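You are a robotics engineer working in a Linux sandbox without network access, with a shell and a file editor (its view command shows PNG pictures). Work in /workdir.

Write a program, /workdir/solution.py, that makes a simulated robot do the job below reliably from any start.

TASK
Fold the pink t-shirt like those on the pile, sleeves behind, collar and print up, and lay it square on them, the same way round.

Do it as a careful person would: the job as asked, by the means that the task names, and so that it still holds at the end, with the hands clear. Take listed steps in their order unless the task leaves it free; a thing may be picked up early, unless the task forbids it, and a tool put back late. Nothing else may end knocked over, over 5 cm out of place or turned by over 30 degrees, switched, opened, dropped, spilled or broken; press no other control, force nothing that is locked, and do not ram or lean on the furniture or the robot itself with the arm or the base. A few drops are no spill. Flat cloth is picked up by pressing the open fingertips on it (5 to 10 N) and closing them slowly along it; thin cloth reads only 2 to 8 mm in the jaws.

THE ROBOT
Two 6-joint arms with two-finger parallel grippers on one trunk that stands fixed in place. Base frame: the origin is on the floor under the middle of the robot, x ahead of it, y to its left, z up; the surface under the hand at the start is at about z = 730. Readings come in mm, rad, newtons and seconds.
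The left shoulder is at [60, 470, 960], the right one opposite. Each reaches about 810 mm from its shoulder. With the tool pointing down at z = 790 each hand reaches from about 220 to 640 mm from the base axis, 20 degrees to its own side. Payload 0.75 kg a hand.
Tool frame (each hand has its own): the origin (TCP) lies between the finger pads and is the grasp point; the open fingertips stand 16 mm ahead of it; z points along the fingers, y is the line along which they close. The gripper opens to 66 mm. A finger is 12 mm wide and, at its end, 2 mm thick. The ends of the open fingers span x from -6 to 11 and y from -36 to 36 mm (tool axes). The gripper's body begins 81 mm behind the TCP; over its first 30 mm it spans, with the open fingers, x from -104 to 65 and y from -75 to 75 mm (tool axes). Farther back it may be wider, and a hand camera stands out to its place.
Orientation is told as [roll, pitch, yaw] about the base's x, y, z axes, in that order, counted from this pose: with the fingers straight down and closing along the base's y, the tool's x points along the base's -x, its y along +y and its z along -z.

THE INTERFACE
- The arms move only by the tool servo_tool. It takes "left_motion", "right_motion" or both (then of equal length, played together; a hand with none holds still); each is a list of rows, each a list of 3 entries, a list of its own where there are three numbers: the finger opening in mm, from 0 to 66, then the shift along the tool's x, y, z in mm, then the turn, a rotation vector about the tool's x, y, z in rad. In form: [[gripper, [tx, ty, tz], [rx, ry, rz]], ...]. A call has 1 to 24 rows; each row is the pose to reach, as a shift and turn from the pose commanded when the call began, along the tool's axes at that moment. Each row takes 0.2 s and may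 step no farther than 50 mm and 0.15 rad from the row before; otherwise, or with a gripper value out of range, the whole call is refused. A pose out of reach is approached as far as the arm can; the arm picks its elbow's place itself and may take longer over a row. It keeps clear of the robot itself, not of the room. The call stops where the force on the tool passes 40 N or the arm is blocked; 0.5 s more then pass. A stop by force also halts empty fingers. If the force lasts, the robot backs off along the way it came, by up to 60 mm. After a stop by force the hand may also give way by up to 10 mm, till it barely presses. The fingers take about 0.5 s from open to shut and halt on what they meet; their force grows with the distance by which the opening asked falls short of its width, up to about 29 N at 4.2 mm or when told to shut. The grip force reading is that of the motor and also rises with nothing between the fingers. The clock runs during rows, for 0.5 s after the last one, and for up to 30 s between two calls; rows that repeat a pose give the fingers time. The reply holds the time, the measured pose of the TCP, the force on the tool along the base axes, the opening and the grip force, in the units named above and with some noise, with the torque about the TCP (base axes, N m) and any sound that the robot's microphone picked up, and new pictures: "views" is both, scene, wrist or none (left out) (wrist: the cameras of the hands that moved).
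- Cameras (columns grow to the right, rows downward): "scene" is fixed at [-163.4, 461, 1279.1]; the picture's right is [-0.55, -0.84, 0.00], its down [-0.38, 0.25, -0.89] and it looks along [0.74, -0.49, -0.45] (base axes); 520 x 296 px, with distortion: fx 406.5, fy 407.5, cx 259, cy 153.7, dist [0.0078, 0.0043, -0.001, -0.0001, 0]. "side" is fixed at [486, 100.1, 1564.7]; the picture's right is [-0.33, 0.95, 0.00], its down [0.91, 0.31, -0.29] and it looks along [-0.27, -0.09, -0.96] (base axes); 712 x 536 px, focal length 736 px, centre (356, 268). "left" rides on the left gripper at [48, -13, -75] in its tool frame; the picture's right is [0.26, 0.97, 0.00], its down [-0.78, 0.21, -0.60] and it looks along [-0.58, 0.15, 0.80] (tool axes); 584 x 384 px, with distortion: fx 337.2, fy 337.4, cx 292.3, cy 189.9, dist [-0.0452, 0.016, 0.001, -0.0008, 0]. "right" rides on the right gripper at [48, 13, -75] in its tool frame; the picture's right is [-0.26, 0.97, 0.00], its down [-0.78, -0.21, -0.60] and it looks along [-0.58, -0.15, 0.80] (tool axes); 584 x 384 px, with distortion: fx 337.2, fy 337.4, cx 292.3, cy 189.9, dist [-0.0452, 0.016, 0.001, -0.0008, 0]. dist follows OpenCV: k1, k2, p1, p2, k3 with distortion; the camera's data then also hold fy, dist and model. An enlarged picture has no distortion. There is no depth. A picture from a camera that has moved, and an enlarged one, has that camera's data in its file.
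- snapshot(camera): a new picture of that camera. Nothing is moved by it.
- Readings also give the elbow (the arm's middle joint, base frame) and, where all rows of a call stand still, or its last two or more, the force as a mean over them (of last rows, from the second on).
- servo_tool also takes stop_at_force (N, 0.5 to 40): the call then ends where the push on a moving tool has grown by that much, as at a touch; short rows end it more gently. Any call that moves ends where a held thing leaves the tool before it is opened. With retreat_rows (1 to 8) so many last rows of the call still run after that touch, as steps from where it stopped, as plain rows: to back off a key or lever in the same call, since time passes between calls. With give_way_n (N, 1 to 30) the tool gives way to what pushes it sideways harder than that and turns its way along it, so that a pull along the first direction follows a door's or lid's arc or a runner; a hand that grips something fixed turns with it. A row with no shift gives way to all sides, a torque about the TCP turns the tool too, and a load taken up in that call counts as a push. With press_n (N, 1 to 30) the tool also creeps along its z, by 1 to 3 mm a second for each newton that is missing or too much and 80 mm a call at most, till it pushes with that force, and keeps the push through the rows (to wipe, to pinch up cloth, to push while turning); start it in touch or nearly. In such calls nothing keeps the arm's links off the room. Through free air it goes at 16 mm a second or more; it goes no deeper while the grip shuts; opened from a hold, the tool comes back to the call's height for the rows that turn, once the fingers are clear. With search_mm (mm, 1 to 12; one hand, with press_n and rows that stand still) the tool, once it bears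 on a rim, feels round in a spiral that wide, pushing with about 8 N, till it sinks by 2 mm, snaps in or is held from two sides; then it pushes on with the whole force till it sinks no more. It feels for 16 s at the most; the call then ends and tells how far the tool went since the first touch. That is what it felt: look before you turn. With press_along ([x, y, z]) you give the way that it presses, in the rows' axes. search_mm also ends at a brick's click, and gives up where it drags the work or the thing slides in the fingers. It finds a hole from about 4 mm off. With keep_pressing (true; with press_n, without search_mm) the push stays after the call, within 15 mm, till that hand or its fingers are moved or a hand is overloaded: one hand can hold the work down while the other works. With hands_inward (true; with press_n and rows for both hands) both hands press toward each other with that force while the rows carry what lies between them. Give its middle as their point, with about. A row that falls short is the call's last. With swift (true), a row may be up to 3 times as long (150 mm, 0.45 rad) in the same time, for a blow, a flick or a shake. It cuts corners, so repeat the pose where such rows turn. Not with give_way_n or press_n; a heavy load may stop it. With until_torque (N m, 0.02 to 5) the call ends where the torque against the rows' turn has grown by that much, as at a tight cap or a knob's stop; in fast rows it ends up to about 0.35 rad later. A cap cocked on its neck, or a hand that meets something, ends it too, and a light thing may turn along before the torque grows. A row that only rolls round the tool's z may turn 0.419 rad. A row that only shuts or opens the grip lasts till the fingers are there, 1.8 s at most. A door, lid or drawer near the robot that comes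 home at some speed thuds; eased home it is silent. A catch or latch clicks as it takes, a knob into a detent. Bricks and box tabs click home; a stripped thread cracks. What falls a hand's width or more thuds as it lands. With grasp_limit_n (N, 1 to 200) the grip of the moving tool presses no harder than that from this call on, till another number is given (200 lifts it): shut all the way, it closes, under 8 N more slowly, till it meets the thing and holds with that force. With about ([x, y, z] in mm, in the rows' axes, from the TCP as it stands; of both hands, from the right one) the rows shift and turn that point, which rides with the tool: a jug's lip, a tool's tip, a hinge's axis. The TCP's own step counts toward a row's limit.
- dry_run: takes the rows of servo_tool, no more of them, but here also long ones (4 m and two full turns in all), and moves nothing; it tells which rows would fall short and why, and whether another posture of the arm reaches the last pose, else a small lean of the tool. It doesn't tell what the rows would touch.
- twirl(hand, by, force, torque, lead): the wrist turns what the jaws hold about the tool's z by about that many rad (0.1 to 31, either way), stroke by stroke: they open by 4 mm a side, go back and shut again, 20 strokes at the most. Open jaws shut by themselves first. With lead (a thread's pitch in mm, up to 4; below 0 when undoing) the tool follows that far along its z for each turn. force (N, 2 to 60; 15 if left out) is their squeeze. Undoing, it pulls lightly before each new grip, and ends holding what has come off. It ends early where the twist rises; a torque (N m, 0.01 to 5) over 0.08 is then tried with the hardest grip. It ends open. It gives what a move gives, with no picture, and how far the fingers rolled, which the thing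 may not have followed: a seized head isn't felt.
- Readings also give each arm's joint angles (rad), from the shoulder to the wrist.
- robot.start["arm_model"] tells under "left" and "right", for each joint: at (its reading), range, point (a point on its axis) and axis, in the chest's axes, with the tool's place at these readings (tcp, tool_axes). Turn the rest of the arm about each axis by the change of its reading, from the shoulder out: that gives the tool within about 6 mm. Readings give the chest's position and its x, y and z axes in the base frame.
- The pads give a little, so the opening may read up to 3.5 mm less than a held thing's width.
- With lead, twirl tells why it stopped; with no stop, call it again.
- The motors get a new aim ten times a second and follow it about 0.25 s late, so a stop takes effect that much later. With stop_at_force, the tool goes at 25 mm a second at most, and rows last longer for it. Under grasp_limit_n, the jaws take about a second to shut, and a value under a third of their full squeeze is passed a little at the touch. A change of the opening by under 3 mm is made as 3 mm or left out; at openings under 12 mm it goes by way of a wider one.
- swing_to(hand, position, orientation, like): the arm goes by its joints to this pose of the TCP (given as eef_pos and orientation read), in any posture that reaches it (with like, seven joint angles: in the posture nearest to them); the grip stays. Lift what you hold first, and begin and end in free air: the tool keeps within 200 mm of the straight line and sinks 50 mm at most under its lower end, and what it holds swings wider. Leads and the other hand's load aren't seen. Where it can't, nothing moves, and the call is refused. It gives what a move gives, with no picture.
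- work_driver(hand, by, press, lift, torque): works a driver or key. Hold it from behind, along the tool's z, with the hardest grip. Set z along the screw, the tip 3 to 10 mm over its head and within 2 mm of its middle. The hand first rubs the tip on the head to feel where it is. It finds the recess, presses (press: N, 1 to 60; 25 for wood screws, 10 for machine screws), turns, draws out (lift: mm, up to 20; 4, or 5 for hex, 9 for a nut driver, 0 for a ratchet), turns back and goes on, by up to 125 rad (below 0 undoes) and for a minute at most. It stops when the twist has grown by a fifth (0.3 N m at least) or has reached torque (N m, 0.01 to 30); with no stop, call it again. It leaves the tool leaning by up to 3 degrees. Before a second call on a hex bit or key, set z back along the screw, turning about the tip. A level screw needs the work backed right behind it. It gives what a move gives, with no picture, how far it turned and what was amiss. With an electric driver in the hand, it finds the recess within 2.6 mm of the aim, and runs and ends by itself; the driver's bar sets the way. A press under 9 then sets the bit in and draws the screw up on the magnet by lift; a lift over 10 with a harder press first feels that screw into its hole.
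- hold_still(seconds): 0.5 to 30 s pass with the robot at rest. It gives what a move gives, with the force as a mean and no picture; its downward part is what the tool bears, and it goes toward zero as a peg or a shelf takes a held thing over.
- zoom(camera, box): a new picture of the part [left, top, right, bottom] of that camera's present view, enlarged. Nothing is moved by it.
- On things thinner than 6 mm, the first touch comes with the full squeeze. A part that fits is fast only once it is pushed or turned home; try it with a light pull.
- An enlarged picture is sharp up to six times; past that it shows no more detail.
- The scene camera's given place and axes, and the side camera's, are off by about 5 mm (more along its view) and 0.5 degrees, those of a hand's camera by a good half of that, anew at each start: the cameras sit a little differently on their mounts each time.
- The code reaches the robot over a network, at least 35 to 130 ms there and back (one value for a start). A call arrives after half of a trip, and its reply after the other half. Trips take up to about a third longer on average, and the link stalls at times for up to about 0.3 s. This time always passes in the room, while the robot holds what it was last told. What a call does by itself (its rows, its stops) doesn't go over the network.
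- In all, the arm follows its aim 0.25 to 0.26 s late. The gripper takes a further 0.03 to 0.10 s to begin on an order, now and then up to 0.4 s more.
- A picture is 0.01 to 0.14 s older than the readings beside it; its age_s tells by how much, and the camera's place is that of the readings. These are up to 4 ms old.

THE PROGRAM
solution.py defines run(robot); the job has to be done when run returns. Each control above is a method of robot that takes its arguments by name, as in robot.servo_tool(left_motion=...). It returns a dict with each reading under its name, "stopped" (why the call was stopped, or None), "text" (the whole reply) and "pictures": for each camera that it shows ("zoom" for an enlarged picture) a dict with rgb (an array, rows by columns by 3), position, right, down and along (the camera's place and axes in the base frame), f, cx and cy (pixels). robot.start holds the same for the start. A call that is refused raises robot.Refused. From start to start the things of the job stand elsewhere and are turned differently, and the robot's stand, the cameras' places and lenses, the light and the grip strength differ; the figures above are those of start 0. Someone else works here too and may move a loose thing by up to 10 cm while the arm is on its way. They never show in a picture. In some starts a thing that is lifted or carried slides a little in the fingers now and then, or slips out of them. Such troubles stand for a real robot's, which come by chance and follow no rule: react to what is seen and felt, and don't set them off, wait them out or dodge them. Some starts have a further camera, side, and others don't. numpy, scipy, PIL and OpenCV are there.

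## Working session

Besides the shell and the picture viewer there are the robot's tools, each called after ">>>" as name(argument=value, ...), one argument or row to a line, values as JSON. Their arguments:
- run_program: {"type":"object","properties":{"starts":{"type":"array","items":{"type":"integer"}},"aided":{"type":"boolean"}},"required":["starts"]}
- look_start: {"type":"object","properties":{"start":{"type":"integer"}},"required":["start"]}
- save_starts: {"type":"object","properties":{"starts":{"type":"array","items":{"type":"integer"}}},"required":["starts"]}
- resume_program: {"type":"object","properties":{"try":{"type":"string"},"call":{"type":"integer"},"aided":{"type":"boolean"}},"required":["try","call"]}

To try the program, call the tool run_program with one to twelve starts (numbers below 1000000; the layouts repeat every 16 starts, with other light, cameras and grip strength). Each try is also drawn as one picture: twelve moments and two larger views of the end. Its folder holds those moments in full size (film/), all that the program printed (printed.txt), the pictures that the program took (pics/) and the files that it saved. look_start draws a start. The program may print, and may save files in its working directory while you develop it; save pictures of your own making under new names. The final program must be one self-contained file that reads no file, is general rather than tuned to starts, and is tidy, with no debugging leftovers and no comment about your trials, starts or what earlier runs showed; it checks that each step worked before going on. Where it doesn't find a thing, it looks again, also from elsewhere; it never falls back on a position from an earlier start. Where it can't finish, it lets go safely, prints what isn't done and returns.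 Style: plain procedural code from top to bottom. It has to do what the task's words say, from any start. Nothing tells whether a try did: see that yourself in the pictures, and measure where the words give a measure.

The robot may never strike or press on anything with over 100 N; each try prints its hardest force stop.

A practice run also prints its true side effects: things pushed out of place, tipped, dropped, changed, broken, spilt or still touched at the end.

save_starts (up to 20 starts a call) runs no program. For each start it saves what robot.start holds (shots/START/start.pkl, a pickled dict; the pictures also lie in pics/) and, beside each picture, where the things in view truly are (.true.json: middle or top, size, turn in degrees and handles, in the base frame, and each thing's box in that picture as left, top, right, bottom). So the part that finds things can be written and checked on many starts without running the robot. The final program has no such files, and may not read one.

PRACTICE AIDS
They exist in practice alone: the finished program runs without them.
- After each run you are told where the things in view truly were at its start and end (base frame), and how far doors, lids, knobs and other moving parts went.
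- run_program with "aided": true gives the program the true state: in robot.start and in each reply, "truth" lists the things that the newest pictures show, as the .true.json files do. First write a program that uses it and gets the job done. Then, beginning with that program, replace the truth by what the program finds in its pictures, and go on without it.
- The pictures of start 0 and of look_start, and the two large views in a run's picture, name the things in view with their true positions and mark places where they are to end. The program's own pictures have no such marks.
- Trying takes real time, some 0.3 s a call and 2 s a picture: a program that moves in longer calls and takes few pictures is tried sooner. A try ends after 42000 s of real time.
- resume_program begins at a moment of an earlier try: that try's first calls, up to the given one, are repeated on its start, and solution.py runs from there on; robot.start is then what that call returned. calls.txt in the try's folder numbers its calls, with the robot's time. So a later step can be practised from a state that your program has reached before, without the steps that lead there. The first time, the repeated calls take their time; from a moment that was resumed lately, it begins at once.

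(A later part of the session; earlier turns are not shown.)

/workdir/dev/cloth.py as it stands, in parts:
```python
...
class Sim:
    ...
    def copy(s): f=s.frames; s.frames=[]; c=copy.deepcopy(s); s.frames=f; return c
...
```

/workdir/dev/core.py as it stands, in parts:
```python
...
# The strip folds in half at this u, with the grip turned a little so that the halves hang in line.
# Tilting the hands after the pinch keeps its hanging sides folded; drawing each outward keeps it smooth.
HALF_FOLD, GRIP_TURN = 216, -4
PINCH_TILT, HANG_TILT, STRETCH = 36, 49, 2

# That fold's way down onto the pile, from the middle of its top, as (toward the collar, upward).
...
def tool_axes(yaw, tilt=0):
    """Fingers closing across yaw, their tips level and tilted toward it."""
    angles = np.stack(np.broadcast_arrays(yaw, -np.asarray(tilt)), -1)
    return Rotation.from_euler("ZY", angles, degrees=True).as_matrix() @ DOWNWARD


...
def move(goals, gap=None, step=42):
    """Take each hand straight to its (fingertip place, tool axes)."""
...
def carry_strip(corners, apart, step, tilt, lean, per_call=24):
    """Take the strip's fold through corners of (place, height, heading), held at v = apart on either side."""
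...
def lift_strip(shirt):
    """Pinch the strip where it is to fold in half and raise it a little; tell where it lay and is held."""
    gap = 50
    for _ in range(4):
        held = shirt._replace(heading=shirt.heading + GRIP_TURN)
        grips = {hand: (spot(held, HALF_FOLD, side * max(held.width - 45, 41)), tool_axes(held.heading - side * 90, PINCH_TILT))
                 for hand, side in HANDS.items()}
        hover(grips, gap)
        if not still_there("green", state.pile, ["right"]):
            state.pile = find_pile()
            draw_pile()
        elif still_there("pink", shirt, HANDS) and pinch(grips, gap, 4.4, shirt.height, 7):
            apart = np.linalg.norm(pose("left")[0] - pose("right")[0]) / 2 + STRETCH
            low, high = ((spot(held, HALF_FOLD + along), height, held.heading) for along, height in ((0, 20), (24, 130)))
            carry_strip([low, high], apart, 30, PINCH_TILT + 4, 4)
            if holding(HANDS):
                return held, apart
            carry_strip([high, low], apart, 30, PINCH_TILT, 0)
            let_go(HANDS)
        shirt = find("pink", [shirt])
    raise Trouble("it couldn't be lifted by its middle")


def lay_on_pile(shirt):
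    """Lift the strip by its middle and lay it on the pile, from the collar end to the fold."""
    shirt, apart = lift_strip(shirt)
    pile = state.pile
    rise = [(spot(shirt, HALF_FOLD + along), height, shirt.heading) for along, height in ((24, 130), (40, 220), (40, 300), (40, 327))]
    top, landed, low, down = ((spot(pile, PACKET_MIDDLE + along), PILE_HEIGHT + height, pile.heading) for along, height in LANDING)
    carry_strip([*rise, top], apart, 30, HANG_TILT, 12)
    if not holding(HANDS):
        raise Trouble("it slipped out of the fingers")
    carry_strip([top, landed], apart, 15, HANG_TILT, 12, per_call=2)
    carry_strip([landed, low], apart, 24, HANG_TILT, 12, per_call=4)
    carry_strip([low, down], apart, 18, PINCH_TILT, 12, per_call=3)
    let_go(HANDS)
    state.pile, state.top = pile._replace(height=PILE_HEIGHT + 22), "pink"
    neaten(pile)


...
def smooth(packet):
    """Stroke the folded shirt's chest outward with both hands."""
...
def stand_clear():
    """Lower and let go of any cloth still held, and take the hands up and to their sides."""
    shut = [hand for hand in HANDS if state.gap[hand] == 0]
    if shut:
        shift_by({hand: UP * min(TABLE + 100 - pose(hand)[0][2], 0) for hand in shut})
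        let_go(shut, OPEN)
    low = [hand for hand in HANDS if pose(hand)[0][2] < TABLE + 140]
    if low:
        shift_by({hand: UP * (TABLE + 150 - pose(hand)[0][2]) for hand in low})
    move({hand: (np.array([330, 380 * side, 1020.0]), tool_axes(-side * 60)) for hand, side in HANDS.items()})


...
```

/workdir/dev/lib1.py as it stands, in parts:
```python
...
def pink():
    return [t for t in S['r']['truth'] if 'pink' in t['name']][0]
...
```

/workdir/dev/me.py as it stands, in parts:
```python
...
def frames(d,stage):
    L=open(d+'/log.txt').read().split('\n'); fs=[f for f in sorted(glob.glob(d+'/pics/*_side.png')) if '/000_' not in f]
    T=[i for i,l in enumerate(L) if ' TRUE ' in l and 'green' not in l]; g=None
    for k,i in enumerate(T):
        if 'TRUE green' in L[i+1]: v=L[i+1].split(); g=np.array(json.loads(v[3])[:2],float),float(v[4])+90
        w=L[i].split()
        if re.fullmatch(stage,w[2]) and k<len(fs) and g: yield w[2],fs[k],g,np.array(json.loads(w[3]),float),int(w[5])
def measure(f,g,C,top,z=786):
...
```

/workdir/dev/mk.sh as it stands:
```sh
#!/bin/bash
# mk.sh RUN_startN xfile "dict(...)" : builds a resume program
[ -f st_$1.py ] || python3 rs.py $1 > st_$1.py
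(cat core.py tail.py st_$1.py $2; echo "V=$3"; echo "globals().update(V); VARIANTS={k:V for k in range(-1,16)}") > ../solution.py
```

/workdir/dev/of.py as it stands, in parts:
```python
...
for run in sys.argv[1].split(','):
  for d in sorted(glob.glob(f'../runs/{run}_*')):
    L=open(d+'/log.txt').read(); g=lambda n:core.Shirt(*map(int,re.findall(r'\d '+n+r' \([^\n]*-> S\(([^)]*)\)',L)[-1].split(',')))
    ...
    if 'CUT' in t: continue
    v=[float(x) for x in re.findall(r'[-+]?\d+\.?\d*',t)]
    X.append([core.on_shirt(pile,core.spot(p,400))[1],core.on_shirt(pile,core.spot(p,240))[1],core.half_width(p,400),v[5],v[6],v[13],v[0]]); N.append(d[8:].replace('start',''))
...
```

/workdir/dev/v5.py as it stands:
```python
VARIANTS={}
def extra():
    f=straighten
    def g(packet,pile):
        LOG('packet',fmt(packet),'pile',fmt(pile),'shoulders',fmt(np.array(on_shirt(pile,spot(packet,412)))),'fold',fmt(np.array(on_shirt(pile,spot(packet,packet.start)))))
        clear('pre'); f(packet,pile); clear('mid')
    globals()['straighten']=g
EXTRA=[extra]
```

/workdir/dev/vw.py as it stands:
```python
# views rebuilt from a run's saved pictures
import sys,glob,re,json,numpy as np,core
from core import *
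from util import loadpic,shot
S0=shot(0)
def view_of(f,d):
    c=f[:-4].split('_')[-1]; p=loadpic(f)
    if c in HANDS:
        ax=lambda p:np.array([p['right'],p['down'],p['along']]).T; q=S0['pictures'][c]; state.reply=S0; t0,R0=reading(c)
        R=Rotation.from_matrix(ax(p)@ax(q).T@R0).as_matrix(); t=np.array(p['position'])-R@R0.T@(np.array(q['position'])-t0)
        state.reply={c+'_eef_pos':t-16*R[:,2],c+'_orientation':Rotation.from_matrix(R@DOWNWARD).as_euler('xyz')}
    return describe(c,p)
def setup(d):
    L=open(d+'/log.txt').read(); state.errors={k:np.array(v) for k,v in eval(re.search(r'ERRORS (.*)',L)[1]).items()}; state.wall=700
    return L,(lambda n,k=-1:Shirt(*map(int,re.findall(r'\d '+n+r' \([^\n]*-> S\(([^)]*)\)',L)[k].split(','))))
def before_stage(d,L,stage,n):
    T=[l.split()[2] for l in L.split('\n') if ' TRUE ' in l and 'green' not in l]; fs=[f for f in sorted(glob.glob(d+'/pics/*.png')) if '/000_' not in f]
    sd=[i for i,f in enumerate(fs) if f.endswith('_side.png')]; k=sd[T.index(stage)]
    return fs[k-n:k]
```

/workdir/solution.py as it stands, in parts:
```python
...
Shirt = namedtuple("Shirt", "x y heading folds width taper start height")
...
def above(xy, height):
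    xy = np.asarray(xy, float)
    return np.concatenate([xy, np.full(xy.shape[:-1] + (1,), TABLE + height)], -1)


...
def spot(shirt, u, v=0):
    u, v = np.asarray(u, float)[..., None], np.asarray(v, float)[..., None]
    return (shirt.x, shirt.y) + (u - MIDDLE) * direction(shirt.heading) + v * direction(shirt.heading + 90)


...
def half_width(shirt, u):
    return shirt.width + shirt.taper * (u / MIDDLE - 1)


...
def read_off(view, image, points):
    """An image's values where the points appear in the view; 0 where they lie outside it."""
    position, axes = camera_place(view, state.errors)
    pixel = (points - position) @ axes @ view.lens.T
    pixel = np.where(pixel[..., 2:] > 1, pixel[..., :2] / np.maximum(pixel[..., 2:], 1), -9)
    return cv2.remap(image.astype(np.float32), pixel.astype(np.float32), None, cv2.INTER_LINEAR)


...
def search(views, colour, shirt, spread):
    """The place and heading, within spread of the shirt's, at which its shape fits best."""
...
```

```bash
cd /workdir/dev && cp core_075.py ../solution.py; rm -f a.png; python3 me.py 080,081 stand_clear | cut -c1-105
```

```text
080_141 stand_clear size 212x221 w 169/184/212 edges L+16 R +6 N -6 F -2 out 20, 7 fill 0.82 neck  91, -1
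081_141 stand_clear size 207x222 w 172/181/206 edges L+14 R +4 N -6 F -0 out 19, 7 fill 0.84 neck  97, -2
```

```bash
cd /workdir/dev && ./mk.sh 061_start141 xs.py "dict(RISE=[(12,75,50,50,2),(24,125,62,62,4),(30,160,62,62,5),(40,210,62,62,7),(40,280,62,62,9)],TL=[((60,60),(-6,-6)),((58,58),(-20,-20)),((36,36),(12,12))])"
```

```text
(no output)
```

>>> resume_program(
  try="061_start141",
  call=130,
  aided=true,
)

```text
start 141: the program ran to its end; ended at 162 s after 28 calls; force stops 0; side effects: shirt pile was pushed out of place; picture: runs/082_start141/film.png
truly, at the start (base frame, mm): stencilled pink t-shirt middle [499.0, -105.0, 732.0], its own corners (two of the hem, then the upper outer ends) [[305.0, 103.0, 732.0], [239.0, -223.0, 732.0], [562.0, -375.0, 733.0], [661.0, 120.0, 733.0]], the middle of its top edge [698.0, -145.0, 732.0], 100% lying open; folded green t-shirt middle [474.0, -528.0, 761.0], turned -60.0 degrees; folded yellow t-shirt middle [480.0, -524.0, 740.0], turned -63.0 degrees
truly, at the end (base frame, mm): stencilled pink t-shirt middle [376.0, -147.0, 789.0], its own corners (two of the hem, then the upper outer ends) [[452.0, -112.0, 777.0], [443.0, -134.0, 773.0], [415.0, -78.0, 792.0], [437.0, -162.0, 792.0]], the middle of its top edge [480.0, -117.0, 773.0], 26% lying open; folded green t-shirt middle [392.0, -145.0, 761.0], turned -71.0 degrees
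L 9 {'RISE': (24, 125, 62, 62, 4), 'TL': [((60, 60), (-6, -6)), ((58, 58), (-20, -20)), ((36, 36), (12, 12))]}
pinched hL[-6,-182,-21] hR[-31,-182,-21] sR[48,118,-18] sL[-45,113,-22] n[3,193,-21]
75 hL[-4,-165,-73] hR[-28,-164,-73] sR[47,101,-71] sL[-47,96,-74] n[1,177,-73]
125 hL[-2,-125,-124] hR[-25,-127,-125] sR[45,63,-115] sL[-49,52,-125] n[-5,137,-124]
160 hL[-2,-95,-155] hR[-25,-98,-155] sR[50,33,-131] sL[-36,-1,-149] n[-5,102,-154]
210 hL[-4,-15,-205] hR[-21,-28,-195] sR[46,12,-142] sL[-35,8,-150] n[-6,21,-201]
280 hL[-3,-14,-204] hR[-16,-22,-195] sR[46,14,-141] sL[-35,10,-149] n[-4,21,-200]
top hL[-1,-8,-211] hR[-27,-20,-189] sR[40,17,-144] sL[-39,10,-156] n[-20,40,-198]
down hL[11,160,-13] hR[-8,144,-17] sR[55,134,2] sL[-32,130,1] n[-4,184,-18]
t 162.2
```

```bash
cd /workdir/dev && cp core_075.py ../solution.py; rm -f a.png; python3 me.py 080,081,082 stand_clear | cut -c1-105
```

```text
080_141 stand_clear size 212x221 w 169/184/212 edges L+16 R +6 N -6 F -2 out 20, 7 fill 0.82 neck  91, -1
081_141 stand_clear size 207x222 w 172/181/206 edges L+14 R +4 N -6 F -0 out 19, 7 fill 0.84 neck  97, -2
082_141 stand_clear size 195x227 w 168/178/195 edges L +8 R -2 N -0 F -2 out 15, 3 fill 0.85 neck  92, -2
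```

View /workdir/dev/a.png

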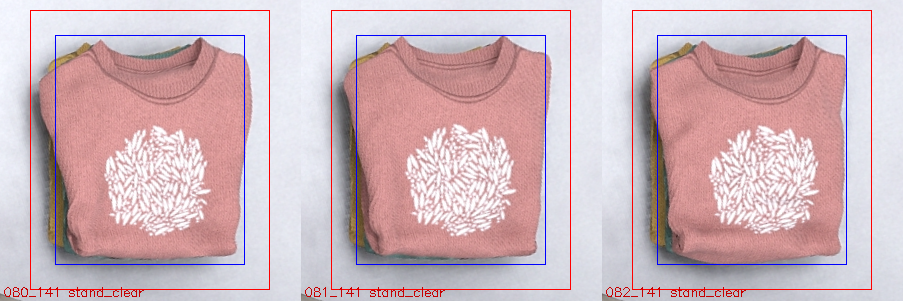

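```bash
cd /workdir/dev && python3 - <<'E'
s=open('core.py').read()
def rep(a,b):
    global s
    assert s.count(a)==1,a
    s=s.replace(a,b)
rep("""# Tilting the hands after the pinch keeps its hanging sides folded; drawing each outward keeps it smooth.
HALF_FOLD, GRIP_TURN = 216, -4
PINCH_TILT, HANG_TILT, STRETCH = 36, 49, 2
""","""# Tilting the hands before the sleeves hang free keeps the sides folded; drawing each outward keeps it smooth.
HALF_FOLD, GRIP_TURN = 216, -4
PINCH_TILT, HANG_TILT, STRETCH = 36, 60, 3
""")
rep("carry_strip([low, high], apart, 30, PINCH_TILT + 4, 4)","carry_strip([low, high], apart, 24, HANG_TILT, 4)")
rep("carry_strip([*rise, top], apart, 30, HANG_TILT, 12)","carry_strip([*rise, top], apart, 30, HANG_TILT, 4)")
rep("carry_strip([top, landed], apart, 15, HANG_TILT, 12, per_call=2)","carry_strip([top, landed], apart, 15, HANG_TILT, -6, per_call=2)")
rep("carry_strip([landed, low], apart, 24, HANG_TILT, 12, per_call=4)","carry_strip([landed, low], apart, 24, HANG_TILT - 4, -20, per_call=4)")
rep("move({hand: (np.array([330, 380 * side, 1020.0]), tool_axes(-side * 60))","move({hand: (np.array([400, 380 * side, 1020.0]), tool_axes(-side * 60))")
open('core.py','w').write(s)
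E
echo 'VARIANTS={}; FILM=False' > v5.py; cp core.py core_083.py; cat core.py tail.py v5.py > ../solution.py; python3 -c "import ast;ast.parse(open('../solution.py').read())"
```

```text
(no output)
```

>>> run_program(
  starts=[130,131,135,137,139,141,145,147,148,152,159,165],
  aided=true,
)

```text
start 130: the program ran to its end; ended at 250 s after 201 calls; force stops 0; side effects: none; picture: runs/083_start130/film.png
truly, at the start (base frame, mm): stencilled pink t-shirt middle [446.0, -35.0, 732.0], its own corners (two of the hem, then the upper outer ends) [[213.0, 130.0, 732.0], [216.0, -203.0, 732.0], [563.0, -286.0, 733.0], [559.0, 218.0, 733.0]], the middle of its top edge [649.0, -33.0, 732.0], 100% lying open; folded green t-shirt middle [422.0, -545.0, 761.0], turned -60.0 degrees; folded yellow t-shirt middle [428.0, -540.0, 740.0], turned -62.0 degrees
truly, at the end (base frame, mm): stencilled pink t-shirt middle [429.0, -522.0, 788.0], its own corners (two of the hem, then the upper outer ends) [[475.0, -462.0, 774.0], [523.0, -526.0, 776.0], [458.0, -460.0, 794.0], [467.0, -489.0, 778.0]], the middle of its top edge [532.0, -465.0, 773.0], 27% lying open; folded green t-shirt middle [449.0, -516.0, 761.0], turned -59.0 degrees; folded yellow t-shirt middle [457.0, -512.0, 740.0], turned -63.0 degrees
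L 2 {}
t 249.7

start 131: the program ran to its end; ended at 194 s after 168 calls; force stops 0; side effects: none; picture: runs/083_start131/film.png
truly, at the start (base frame, mm): stencilled pink t-shirt middle [424.0, 12.0, 732.0], its own corners (two of the hem, then the upper outer ends) [[192.0, 177.0, 732.0], [193.0, -156.0, 732.0], [540.0, -240.0, 733.0], [537.0, 265.0, 733.0]], the middle of its top edge [627.0, 13.0, 732.0], 100% lying open; folded green t-shirt middle [439.0, -446.0, 761.0], turned -109.0 degrees; folded yellow t-shirt middle [449.0, -443.0, 740.0], turned -112.0 degrees
truly, at the end (base frame, mm): stencilled pink t-shirt middle [438.0, -432.0, 787.0], its own corners (two of the hem, then the upper outer ends) [[521.0, -441.0, 780.0], [501.0, -495.0, 776.0], [507.0, -406.0, 793.0], [461.0, -466.0, 776.0]], the middle of its top edge [555.0, -456.0, 776.0], 26% lying open; folded green t-shirt middle [456.0, -445.0, 761.0], turned -106.0 degrees; folded yellow t-shirt middle [466.0, -444.0, 740.0], turned -110.0 degrees
L 3 {}
t 193.9

start 135: the program ran to its end; ended at 179 s after 161 calls; force stops 0; side effects: none; picture: runs/083_start135/film.png
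truly, at the start (base frame, mm): stencilled pink t-shirt middle [463.0, 129.0, 732.0], its own corners (two of the hem, then the upper outer ends) [[204.0, 248.0, 732.0], [268.0, -79.0, 732.0], [624.0, -96.0, 732.0], [527.0, 399.0, 733.0]], the middle of its top edge [662.0, 169.0, 732.0], 100% lying open; folded green t-shirt middle [440.0, -347.0, 761.0], turned -86.0 degrees; folded yellow t-shirt middle [452.0, -340.0, 740.0], turned -89.0 degrees
truly, at the end (base frame, mm): stencilled pink t-shirt middle [428.0, -343.0, 788.0], its own corners (two of the hem, then the upper outer ends) [[496.0, -326.0, 777.0], [498.0, -378.0, 789.0], [476.0, -283.0, 797.0], [482.0, -374.0, 791.0]], the middle of its top edge [544.0, -338.0, 782.0], 26% lying open; folded green t-shirt middle [447.0, -345.0, 761.0], turned -87.0 degrees; folded yellow t-shirt middle [458.0, -341.0, 740.0], turned -90.0 degrees; shut orange tin middle [308.0, -608.0, 740.0], turned -110.0 degrees; shut green tin middle [357.0, -675.0, 740.0], turned -85.0 degrees; shut purple tin middle [250.0, -670.0, 740.0], turned -78.0 degrees
L 7 {}
t 179.3

start 137: the program ran to its end; ended at 183 s after 166 calls; force stops 0; side effects: none; picture: runs/083_start137/film.png
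truly, at the start (base frame, mm): stencilled pink t-shirt middle [440.0, 121.0, 732.0], its own corners (two of the hem, then the upper outer ends) [[242.0, 326.0, 732.0], [183.0, -2.0, 732.0], [508.0, -148.0, 733.0], [598.0, 349.0, 733.0]], the middle of its top edge [640.0, 85.0, 732.0], 100% lying open; folded green t-shirt middle [495.0, -423.0, 761.0], turned -115.0 degrees
truly, at the end (base frame, mm): stencilled pink t-shirt middle [477.0, -407.0, 788.0], its own corners (two of the hem, then the upper outer ends) [[548.0, -382.0, 773.0], [530.0, -443.0, 775.0], [539.0, -381.0, 789.0], [526.0, -418.0, 772.0]], the middle of its top edge [582.0, -446.0, 773.0], 28% lying open; folded green t-shirt middle [490.0, -417.0, 761.0], turned -101.0 degrees; folded yellow t-shirt middle [499.0, -418.0, 740.0], turned -105.0 degrees; shut orange tin middle [308.0, -658.0, 740.0], turned -110.0 degrees
L 9 {}
t 183.1

start 139: the program ran to its end; ended at 203 s after 191 calls; force stops 0; side effects: none; picture: runs/083_start139/film.png
truly, at the start (base frame, mm): stencilled pink t-shirt middle [464.0, -64.0, 732.0], its own corners (two of the hem, then the upper outer ends) [[233.0, 103.0, 732.0], [232.0, -230.0, 732.0], [579.0, -316.0, 733.0], [579.0, 188.0, 733.0]], the middle of its top edge [667.0, -64.0, 732.0], 100% lying open; folded green t-shirt middle [453.0, -517.0, 761.0], turned -89.0 degrees; folded yellow t-shirt middle [463.0, -514.0, 740.0], turned -92.0 degrees
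truly, at the end (base frame, mm): stencilled pink t-shirt middle [457.0, -503.0, 788.0], its own corners (two of the hem, then the upper outer ends) [[551.0, -474.0, 777.0], [544.0, -541.0, 779.0], [503.0, -452.0, 788.0], [483.0, -557.0, 781.0]], the middle of its top edge [573.0, -504.0, 788.0], 23% lying open; folded green t-shirt middle [474.0, -505.0, 761.0], turned -88.0 degrees; folded yellow t-shirt middle [485.0, -501.0, 740.0], turned -91.0 degrees
L 11 {}
t 203.3

start 141: the program ran to its end; ended at 199 s after 186 calls; force stops 0; side effects: none; picture: runs/083_start141/film.png
truly, at the start (base frame, mm): stencilled pink t-shirt middle [499.0, -105.0, 732.0], its own corners (two of the hem, then the upper outer ends) [[305.0, 103.0, 732.0], [239.0, -223.0, 732.0], [562.0, -375.0, 733.0], [661.0, 120.0, 733.0]], the middle of its top edge [698.0, -145.0, 732.0], 100% lying open; folded green t-shirt middle [474.0, -528.0, 761.0], turned -60.0 degrees; folded yellow t-shirt middle [480.0, -524.0, 740.0], turned -63.0 degrees
truly, at the end (base frame, mm): stencilled pink t-shirt middle [479.0, -518.0, 788.0], its own corners (two of the hem, then the upper outer ends) [[552.0, -460.0, 777.0], [536.0, -487.0, 777.0], [501.0, -460.0, 787.0], [544.0, -537.0, 785.0]], the middle of its top edge [580.0, -466.0, 773.0], 25% lying open; folded green t-shirt middle [499.0, -511.0, 761.0], turned -59.0 degrees; folded yellow t-shirt middle [501.0, -508.0, 740.0], turned -63.0 degrees
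L 13 {}
t 198.8

start 145: the program ran to its end; ended at 186 s after 165 calls; force stops 0; side effects: none; picture: runs/083_start145/film.png
truly, at the start (base frame, mm): stencilled pink t-shirt middle [463.0, 142.0, 732.0], its own corners (two of the hem, then the upper outer ends) [[226.0, 301.0, 732.0], [237.0, -32.0, 732.0], [586.0, -106.0, 733.0], [569.0, 398.0, 733.0]], the middle of its top edge [666.0, 149.0, 732.0], 100% lying open; folded green t-shirt middle [475.0, -313.0, 761.0], turned -61.0 degrees; folded yellow t-shirt middle [481.0, -309.0, 740.0], turned -64.0 degrees
truly, at the end (base frame, mm): stencilled pink t-shirt middle [464.0, -309.0, 785.0], its own corners (two of the hem, then the upper outer ends) [[511.0, -232.0, 776.0], [550.0, -294.0, 776.0], [491.0, -245.0, 792.0], [517.0, -310.0, 779.0]], the middle of its top edge [561.0, -251.0, 777.0], 28% lying open; folded green t-shirt middle [486.0, -311.0, 761.0], turned -59.0 degrees; folded yellow t-shirt middle [493.0, -307.0, 740.0], turned -62.0 degrees; shut orange tin middle [358.0, -608.0, 740.0], turned -110.0 degrees; shut green tin middle [407.0, -675.0, 740.0], turned -85.0 degrees; shut purple tin middle [300.0, -670.0, 740.0], turned -78.0 degrees
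L 1 {}
t 186.0

start 147: the program ran to its end; ended at 189 s after 164 calls; force stops 0; side effects: none; picture: runs/083_start147/film.png
truly, at the start (base frame, mm): stencilled pink t-shirt middle [424.0, 12.0, 732.0], its own corners (two of the hem, then the upper outer ends) [[192.0, 177.0, 732.0], [194.0, -156.0, 732.0], [540.0, -239.0, 733.0], [537.0, 265.0, 733.0]], the middle of its top edge [627.0, 13.0, 732.0], 100% lying open; folded green t-shirt middle [439.0, -445.0, 761.0], turned -109.0 degrees; folded yellow t-shirt middle [449.0, -443.0, 740.0], turned -112.0 degrees
truly, at the end (base frame, mm): stencilled pink t-shirt middle [438.0, -432.0, 789.0], its own corners (two of the hem, then the upper outer ends) [[506.0, -419.0, 773.0], [501.0, -486.0, 773.0], [499.0, -399.0, 792.0], [467.0, -469.0, 785.0]], the middle of its top edge [554.0, -448.0, 773.0], 25% lying open; folded green t-shirt middle [462.0, -444.0, 761.0], turned -101.0 degrees; folded yellow t-shirt middle [472.0, -446.0, 740.0], turned -105.0 degrees
L 3 {}
t 189.3

start 148: the program ran to its end; ended at 188 s after 167 calls; force stops 0; side effects: none; picture: runs/083_start148/film.png
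truly, at the start (base frame, mm): stencilled pink t-shirt middle [428.0, 103.0, 732.0], its own corners (two of the hem, then the upper outer ends) [[196.0, 269.0, 732.0], [197.0, -64.0, 732.0], [544.0, -149.0, 733.0], [542.0, 356.0, 733.0]], the middle of its top edge [631.0, 104.0, 732.0], 100% lying open; folded green t-shirt middle [378.0, -385.0, 761.0], turned -91.0 degrees; folded yellow t-shirt middle [388.0, -383.0, 740.0], turned -93.0 degrees
truly, at the end (base frame, mm): stencilled pink t-shirt middle [383.0, -378.0, 788.0], its own corners (two of the hem, then the upper outer ends) [[441.0, -350.0, 775.0], [457.0, -400.0, 776.0], [433.0, -333.0, 798.0], [434.0, -357.0, 775.0]], the middle of its top edge [494.0, -388.0, 778.0], 27% lying open; folded green t-shirt middle [399.0, -386.0, 761.0], turned -93.0 degrees; folded yellow t-shirt middle [410.0, -387.0, 740.0], turned -96.0 degrees; shut orange tin middle [308.0, -658.0, 740.0], turned -110.0 degrees
L 4 {}
t 188.0

start 152: the program ran to its end; ended at 197 s after 182 calls; force stops 0; side effects: none; picture: runs/083_start152/film.png
truly, at the start (base frame, mm): stencilled pink t-shirt middle [417.0, -122.0, 732.0], its own corners (two of the hem, then the upper outer ends) [[180.0, 37.0, 732.0], [191.0, -295.0, 732.0], [540.0, -370.0, 733.0], [522.0, 134.0, 732.0]], the middle of its top edge [620.0, -115.0, 732.0], 100% lying open; folded green t-shirt middle [430.0, -580.0, 761.0], turned -84.0 degrees; folded yellow t-shirt middle [442.0, -571.0, 740.0], turned -87.0 degrees
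truly, at the end (base frame, mm): stencilled pink t-shirt middle [438.0, -570.0, 790.0], its own corners (two of the hem, then the upper outer ends) [[506.0, -546.0, 774.0], [529.0, -588.0, 776.0], [481.0, -517.0, 799.0], [460.0, -570.0, 795.0]], the middle of its top edge [541.0, -561.0, 773.0], 25% lying open; folded green t-shirt middle [458.0, -567.0, 761.0], turned -84.0 degrees; folded yellow t-shirt middle [467.0, -559.0, 740.0], turned -87.0 degrees
L 8 {}
t 197.0

start 159: the program ran to its end; ended at 191 s after 170 calls; force stops 0; side effects: none; picture: runs/083_start159/film.png
truly, at the start (base frame, mm): stencilled pink t-shirt middle [453.0, 50.0, 732.0], its own corners (two of the hem, then the upper outer ends) [[213.0, 203.0, 732.0], [231.0, -130.0, 732.0], [582.0, -196.0, 733.0], [553.0, 308.0, 733.0]], the middle of its top edge [656.0, 61.0, 732.0], 100% lying open; folded green t-shirt middle [434.0, -475.0, 761.0], turned -78.0 degrees; folded yellow t-shirt middle [444.0, -463.0, 740.0], turned -81.0 degrees
truly, at the end (base frame, mm): stencilled pink t-shirt middle [441.0, -464.0, 788.0], its own corners (two of the hem, then the upper outer ends) [[513.0, -431.0, 777.0], [521.0, -473.0, 776.0], [478.0, -400.0, 795.0], [485.0, -460.0, 789.0]], the middle of its top edge [544.0, -429.0, 773.0], 25% lying open; folded green t-shirt middle [457.0, -462.0, 761.0], turned -78.0 degrees; folded yellow t-shirt middle [468.0, -451.0, 740.0], turned -81.0 degrees; shut orange tin middle [308.0, -708.0, 740.0], turned -110.0 degrees
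L 15 {}
t 191.2

start 165: the program ran to its end; ended at 199 s after 182 calls; force stops 0; side effects: none; picture: runs/083_start165/film.png
truly, at the start (base frame, mm): stencilled pink t-shirt middle [497.0, -88.0, 732.0], its own corners (two of the hem, then the upper outer ends) [[298.0, 116.0, 732.0], [240.0, -212.0, 732.0], [567.0, -356.0, 733.0], [653.0, 141.0, 733.0]], the middle of its top edge [697.0, -123.0, 732.0], 100% lying open; folded green t-shirt middle [502.0, -547.0, 761.0], turned -69.0 degrees; folded yellow t-shirt middle [511.0, -538.0, 740.0], turned -72.0 degrees
truly, at the end (base frame, mm): stencilled pink t-shirt middle [513.0, -540.0, 788.0], its own corners (two of the hem, then the upper outer ends) [[602.0, -505.0, 776.0], [603.0, -541.0, 778.0], [537.0, -484.0, 792.0], [580.0, -551.0, 792.0]], the middle of its top edge [615.0, -496.0, 773.0], 26% lying open; folded green t-shirt middle [525.0, -537.0, 761.0], turned -69.0 degrees; folded yellow t-shirt middle [534.0, -529.0, 740.0], turned -71.0 degrees
L 5 {}
t 198.6
```

```bash
cd /workdir/dev && cp core_075.py ../solution.py; rm -f a.png; python3 me.py 083 stand_clear:0 | cut -c1-112; python3 hs.py 083
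```

```text
083_130  size 190x232 w 171/182/188 edges L -4 R +6 N +8 F -4 out  2, 5 fill 0.87 neck  97,  2 h46 
083_131  size 180x229 w 170/173/180 edges L +6 R-16 N+12 F-12 out  4, 2 fill 0.90 neck  98, 19 h39 
083_135  size 193x229 w 179/180/185 edges L -0 R +4 N +8 F -8 out  3, 7 fill 0.86 neck  95,  1 h44 
083_137  size 194x234 w 170/184/194 edges L +4 R +0 N -4 F+10 out  6, 4 fill 0.87 neck  96,-11 h42 
083_139  size 167x235 w 155/160/166 edges L-16 R -6 N +8 F -2 out  2, 5 fill 0.87 neck  98, -4 h48 
083_141  size 179x226 w 165/166/178 edges L -4 R -6 N +4 F -6 out  8, 5 fill 0.87 neck  92, -2 h40 
083_145  size 211x229 w 195/194/202 edges L+24 R -2 N +2 F -2 out  8,11 fill 0.84 neck  94, 14 h41 
083_147  size 181x231 w 166/170/180 edges L-10 R +2 N+14 F-12 out  7, 3 fill 0.88 neck  90, 13 h48 
083_148  size 191x236 w 178/179/181 edges L +2 R -0 N +8 F -0 out  8, 4 fill 0.87 neck  94,  3 h45 CUT 
083_152  size 183x220 w 177/171/183 edges L-10 R +4 N +4 F-14 out  3, 8 fill 0.89 neck  84, -3 h45 
083_159  size 179x226 w 172/173/177 edges L -4 R -6 N +6 F -8 out  2, 4 fill 0.89 neck  92, 14 h46 
083_165  size 188x221 w 160/170/188 edges L +2 R -2 N -8 F +0 out 13, 4 fill 0.86 neck  97,  5 h45 
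12
  strip hemL v   2±13 u-209 z -21± 3 | hemR v -43± 7 u-210 z -21± 2 | slvL v -30±43 u 129 z -22± 2 | slvR v  47± 7 u 135 z -18± 3 | neck v   9± 8 u 213 z -20± 3
    130 hemL v  22±15 u-127 z-127± 1 | hemR v -27±12 u-127 z-127± 1 | slvL v -28±37 u  33 z-128± 1 | slvR v  45± 9 u  52 z-111± 4 | neck v   2± 9 u 132 z-127± 1
    top hemL v  12±13 u -18 z-201± 7 | hemR v -21± 7 u -10 z-198± 8 | slvL v -27±19 u  -6 z-146±16 | slvR v  36± 8 u  12 z-133± 6 | neck v  -4±16 u  37 z-195± 7
 landed hemL v  23±12 u -17 z-197± 4 | hemR v -20± 8 u  -8 z-198± 5 | slvL v -19±21 u -11 z-150±15 | slvR v  42± 5 u   7 z-134± 7 | neck v   7±14 u  33 z-197± 5
    low hemL v  26±13 u 100 z -72± 2 | hemR v -25±10 u 104 z -70± 2 | slvL v -16±23 u  69 z -63± 8 | slvR v  47± 7 u  86 z -55± 4 | neck v   8±13 u 148 z -71± 6
   down hemL v  27±12 u 147 z -16± 3 | hemR v -26±12 u 147 z -14± 3 | slvL v -15±23 u 113 z  -9± 7 | slvR v  50± 6 u 120 z   2± 4 | neck v   5±10 u 183 z -15± 5
```

View /workdir/dev/a.png

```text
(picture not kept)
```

```bash
cd /workdir/dev; diff -q core_075.py ../solution.py; cat > pw.py <<'E'
# pw.py RUNS -> what at the pinch goes with the packet's width
import sys,glob,re,json,numpy as np
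from me import frames,measure
R=[];N=[]
for k,run in enumerate(sys.argv[1].split(',')):
  for d in sorted(glob.glob(f'../runs/{run}_*'),key=lambda d:int(d.split('start')[1])):
    L=open(d+'/log.txt').read().split('\n'); i=max(i for i,l in enumerate(L) if ' pinch (' in l and ',50,' in l)
    S=[list(map(int,re.search(r'-> S\(([^)]*)\)',l)[1].split(','))) for l in L[:i] if ' slide_shirt (' in l][-1]
    H=lambda l:re.search(r'l(\[[^\]]*\])w([\d.]+)/(\d+).* r(\[[^\]]*\])w([\d.]+)/(\d+)',l)
    m=[H(l) for l in L[:i] if H(l)][-1]; a,b=np.array(json.loads(m[1])),np.array(json.loads(m[4])); ms=[H(l) for l in L[i:] if H(l)]; m2=ms[4]; a2,b2=np.array(json.loads(m2[1])),np.array(json.loads(m2[4]))
    C=[np.array(json.loads(l.split()[3]),float) for l in L[:i] if ' TRUE ' in l and 'green' not in l][-1]; e=C[4,:2]-C[:2,:2].mean(0); e/=np.linalg.norm(e); n=np.array([-e[1],e[0]])
    t=measure(*list(frames(d,'stand_clear'))[0][1:])[0]; M=[float(x) for x in re.findall(r'[-+]?\d+\.?\d*',t)[:14]]
    R.append([k,M[4],S[4],S[5],float(m[2]),float(m[5]),np.linalg.norm(a-b),np.linalg.norm(a2-b2)-np.linalg.norm(a-b),(C[0,:2]-C[1,:2])@n,(C[2,:2]-C[4,:2])@n,(C[3,:2]-C[4,:2])@n,int(m[3])+int(m[6])]); N.append(d[8:].replace('start',''))
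R=np.array(R); X=R.copy()
for k in np.unique(R[:,0]): X[R[:,0]==k]-=R[R[:,0]==k].mean(0)
print(len(R),'sd W %.1f'%X[:,1].std())
for j,nm in enumerate('width taper thickL thickR apart spread hemgap slvR slvL force'.split(),2): print('%7s %6.1f±%4.1f r=%+.2f slope %+.2f'%(nm,R[:,j].mean(),X[:,j].std(),np.corrcoef(X[:,j],X[:,1])[0,1],np.polyfit(X[:,j],X[:,1],1)[0]))
E
python3 pw.py 048,049,055,059,060,061,068,083; cat > ps.py <<'E'
# ps.py RUN -> pleat scores and fitted shoulder widths from a dev run's own pictures
from vw import *
for d in sorted(glob.glob(f'/workdir/runs/{sys.argv[1]}_*'),key=lambda d:int(d.split('start')[1])):
    L,g=setup(d); P=[Shirt(*map(int,x.split(','))) for x in re.findall(r'refine \([^\n]*pink[^\n]*-> S\(([^)]*,64)\)',L.split(' lay_on_pile (')[0])]
    fs=[f for f in sorted(glob.glob(d+'/pics/*.png')) if '/000_' not in f]; cam=[f[:-4].split('_')[-1] for f in fs]
    K=[i for i in range(len(fs)-5) if cam[i:i+5]==['left','right','scene','left','right'] and json.load(open(fs[i][:-4]+'.json'))['position']==json.load(open(fs[i][:-4]+'.json'))['position']][-len(P):]; out=[]
    for p,i in zip(P,K):
        pts=above(spot(p,*np.mgrid[350:386,-60:61]),64); V=[view_of(f,d) for f in fs[i+3:i+5]]
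        sh=[np.median(np.log1p(read_off(v,v.light,pts)),0) for v in V]
        out.append('w%d/%d %s'%(p.width,half_width(p,410),[int(100*np.ptp(ndimage.gaussian_filter1d(s,2)-ndimage.gaussian_filter1d(s,10))) for s in sh]))
    print(d[-3:],' -> '.join(out))
E
python3 ps.py 083
```

```text
130 w90/93 [1, 0]
131 w89/90 [3, 3]
135 w87/91 [8, 10]
137 w91/97 [5, 5]
139 w79/81 [5, 8]
141 w79/84 [1, 2]
145 w92/95 [3, 5]
147 w80/85 [5, 5]
148 w89/89 [6, 8]
152 w91/83 [3, 6]
159 w88/88 [5, 4]
165 w78/94 [2, 4]Traceback (most recent call last):
  File "/workdir/dev/pw.py", line 12, in <module>
    t=measure(*list(frames(d,'stand_clear'))[0][1:])[0]; M=[float(x) for x in re.findall(r'[-+]?\d+\.?\d*',t)[:14]]
      ~~~~~~~^^^^^^^^^^^^^^^^^^^^^^^^^^^^^^^^^^^^^^^
  File "/workdir/dev/me.py", line 21, in measure
    near,far=U[m].min(),U[m].max(); bw=Lf.max()-Rt.min(); n=(C[4,:2]-g[0])@E.T
                                       ~~~~~~^^
    return umr_maximum(a, axis, None, out, keepdims, initial, where)
ValueError: zero-size array to reduction operation maximum which has no identity
```

```bash
cd /workdir/dev && python3 - <<'E'
s=open('pw.py').read()
s=s.replace("""    t=measure(*list(frames(d,'stand_clear'))[0][1:])[0]; M=[float(x) for x in re.findall(r'[-+]?\\d+\\.?\\d*',t)[:14]]
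""","""    try: t=measure(*list(frames(d,'stand_clear'))[0][1:])[0]; M=[float(x) for x in re.findall(r'[-+]?\\d+\\.?\\d*',t)[:14]]
    except Exception: continue
    if not 150<M[4]<240: continue
""")
open('pw.py','w').write(s)
E
python3 pw.py 048,049,055,059,060,061,068,083; grep -E 'agreement|refine|pinch|fold_side \(|slide_shirt \(|draw_pile \(|lay_on' ../runs/083_start130/log.txt | grep -v TRUE | grep -v agreement | cut -c1-130 | tail -22
```

```text
94 sd W 10.7
  width   82.9± 3.3 r=+0.36 slope +1.19
  taper   -2.4± 3.3 r=+0.41 slope +1.33
 thickL    6.3± 0.6 r=+0.15 slope +2.67
 thickR    6.3± 0.6 r=+0.18 slope +3.33
  apart   88.1± 3.4 r=+0.08 slope +0.26
 spread    3.0± 1.0 r=-0.03 slope -0.28
 hemgap   43.5±14.2 r=-0.07 slope -0.05
   slvR   40.4± 9.9 r=+0.18 slope +0.19
   slvL  -39.1±37.2 r=+0.06 slope +0.02
  force   43.2±14.0 r=-0.18 slope -0.14
 11.3 refine ((),green,S(325,-595,30,2,89,0,225,34)) -> S(325,-595,29,2,89,0,225,34)
 27.3 refine ((),pink,S(400,45,87,0,89,0,0,2)) -> S(397,44,88,0,89,0,5,2)
 27.3 slide_shirt (S(437,-35,0,0,89,0,0,2),[400,40],90) -> S(397,44,88,0,89,0,5,2)
 38.8 pinch ({l[311,218],r[298,-150]},44,2.50,2,6,[0,0]) -> True
 49.2 refine ((),pink,S(385,50,88,1,89,0,0,10)) -> S(378,52,89,1,77,-4,0,10)
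 49.2 refine ((),pink,S(420,40,97,0,89,0,5,2)) -> S(466,12,88,0,89,0,39,2)
 49.2 fold_side (S(397,44,88,0,89,0,5,2)) -> S(378,52,89,1,77,-4,0,10)
 62.0 pinch ({l[479,221],r[470,-153]},44,2.50,10,6,[0,0]) -> True
 72.0 refine ((),pink,S(380,50,89,2,77,-4,0,10)) -> S(382,52,88,2,84,-4,0,10)
 72.0 refine ((),pink,S(365,50,86,1,77,-4,0,10)) -> S(273,40,108,1,-25,-84,0,10)
 72.0 fold_side (S(378,52,89,1,77,-4,0,10)) -> S(382,52,88,2,84,-4,0,10)
 87.3 refine ((),pink,S(420,115,8,2,84,-4,0,10)) -> S(418,116,9,2,84,-3,0,10)
 87.3 slide_shirt (S(382,52,88,2,84,-4,0,10),[420,118],5) -> S(418,116,9,2,84,-3,0,10)
104.8 refine ((),green,S(280,-185,19,2,89,0,225,34)) -> S(280,-183,19,2,89,0,225,34)
104.8 draw_pile () -> S(280,-183,19,2,89,0,225,34)
117.0 pinch ({l[406,156],r[413,75]},50,4.40,10,7) -> True
156.6 refine ((),pink,S(275,-185,19,2,89,0,225,64)) -> S(266,-182,17,2,90,4,234,64)
156.6 lay_on_pile (S(418,116,9,2,84,-3,0,10)) -> S(266,-182,17,2,90,4,234,64)
178.6 refine ((),pink,S(350,-570,31,2,90,4,234,64)) -> S(347,-567,29,2,84,13,229,64)
200.7 refine ((),pink,S(345,-570,29,2,84,13,229,64)) -> S(347,-568,29,2,84,13,228,64)
223.1 refine ((),pink,S(345,-570,29,2,84,13,228,64)) -> S(346,-568,29,2,84,13,228,64)
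245.6 refine ((),pink,S(350,-570,29,2,84,13,228,64)) -> S(347,-569,29,2,84,13,229,64)
```

```bash
cd /workdir/dev && rm -f a.png; python3 sq.py 083_135,083_139,083_159; grep -hE ' slide_shirt \(' ../runs/083*/log.txt | grep ',2,[0-9]*,-\?[0-9]*,0,10)$' | sed 's/.*-> //' | tr '\n' ' '; echo; awk '$1>178.6 && $1<200.8' ../runs/083_start130/log.txt | grep -vE 'agreement|search|TRUE [a-z_]* \[\[' | cut -c1-150; grep ' find_pile (' ../runs/083_start130/log.txt
```

```text
S(418,116,9,2,84,-3,0,10) S(434,119,9,2,81,-5,0,10) S(431,116,10,2,86,1,0,10) S(419,115,9,2,83,-2,0,10) S(439,119,12,2,77,-5,0,10) S(436,115,9,2,79,-1,0,10) S(438,117,7,2,88,1,0,10) S(431,114,9,2,82,-5,0,10) S(431,111,8,2,87,-1,0,10) S(437,117,10,2,85,-9,0,10) S(435,114,8,2,88,-2,0,10) S(436,115,9,2,81,0,0,10) 
183.2     . 19  l[401,379,1019]w65.9/0F[-1,0,1] r[500,-453,965]w65.9/0F[-6,-1,-1]
187.4     . 18  l[401,379,1019]w65.9/0F[-1,0,0] r[568,-440,824]w65.9/0F[5,2,-1]
188.4     . 6  l[401,379,1019]w65.9/0F[-1,0,1] r[566,-439,815]w65.9/0F[-7,-2,1] None ['right hand out of reach, approached as far as the arm can: row 
189.2     . 5  l[401,379,1019]w65.9/0F[-1,0,0] r[566,-439,814]w65.9/0F[-7,-1,2] None ['right hand out of reach, approached as far as the arm can: row 
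189.9     . 6  l[401,379,1019]w65.9/0F[0,0,0] r[565,-439,813]w65.9/0F[-6,-2,1] None ['right hand out of reach, approached as far as the arm can: row 1
190.7     . 5  l[401,379,1019]w65.9/0F[-1,0,0] r[565,-439,811]w65.9/0F[-7,-2,1] None ['right hand out of reach, approached as far as the arm can: row 
192.3     . 5  l[401,379,1018]w65.9/0F[-1,0,0] r[563,-442,889]w65.9/0F[0,0,-3]
192.3 push_pile (S(347,-567,29,2,84,13,229,64)) -> S(347,-567,29,2,84,13,229,64)
192.3   TRUE green [449,-516,761] -59.0
196.7     . 18  l[401,380,1018]w65.9/0F[-1,1,0] r[498,-435,1007]w65.9/0F[0,0,-3]
200.7     . 17  l[401,380,1018]w65.9/0F[-1,-1,0] r[437,-433,1120]w65.9/0F[-3,0,-3]
200.7 refine ((),pink,S(345,-570,29,2,84,13,229,64)) -> S(347,-568,29,2,84,13,228,64)
 11.3 find_pile () -> S(325,-595,29,2,89,0,225,34)
```

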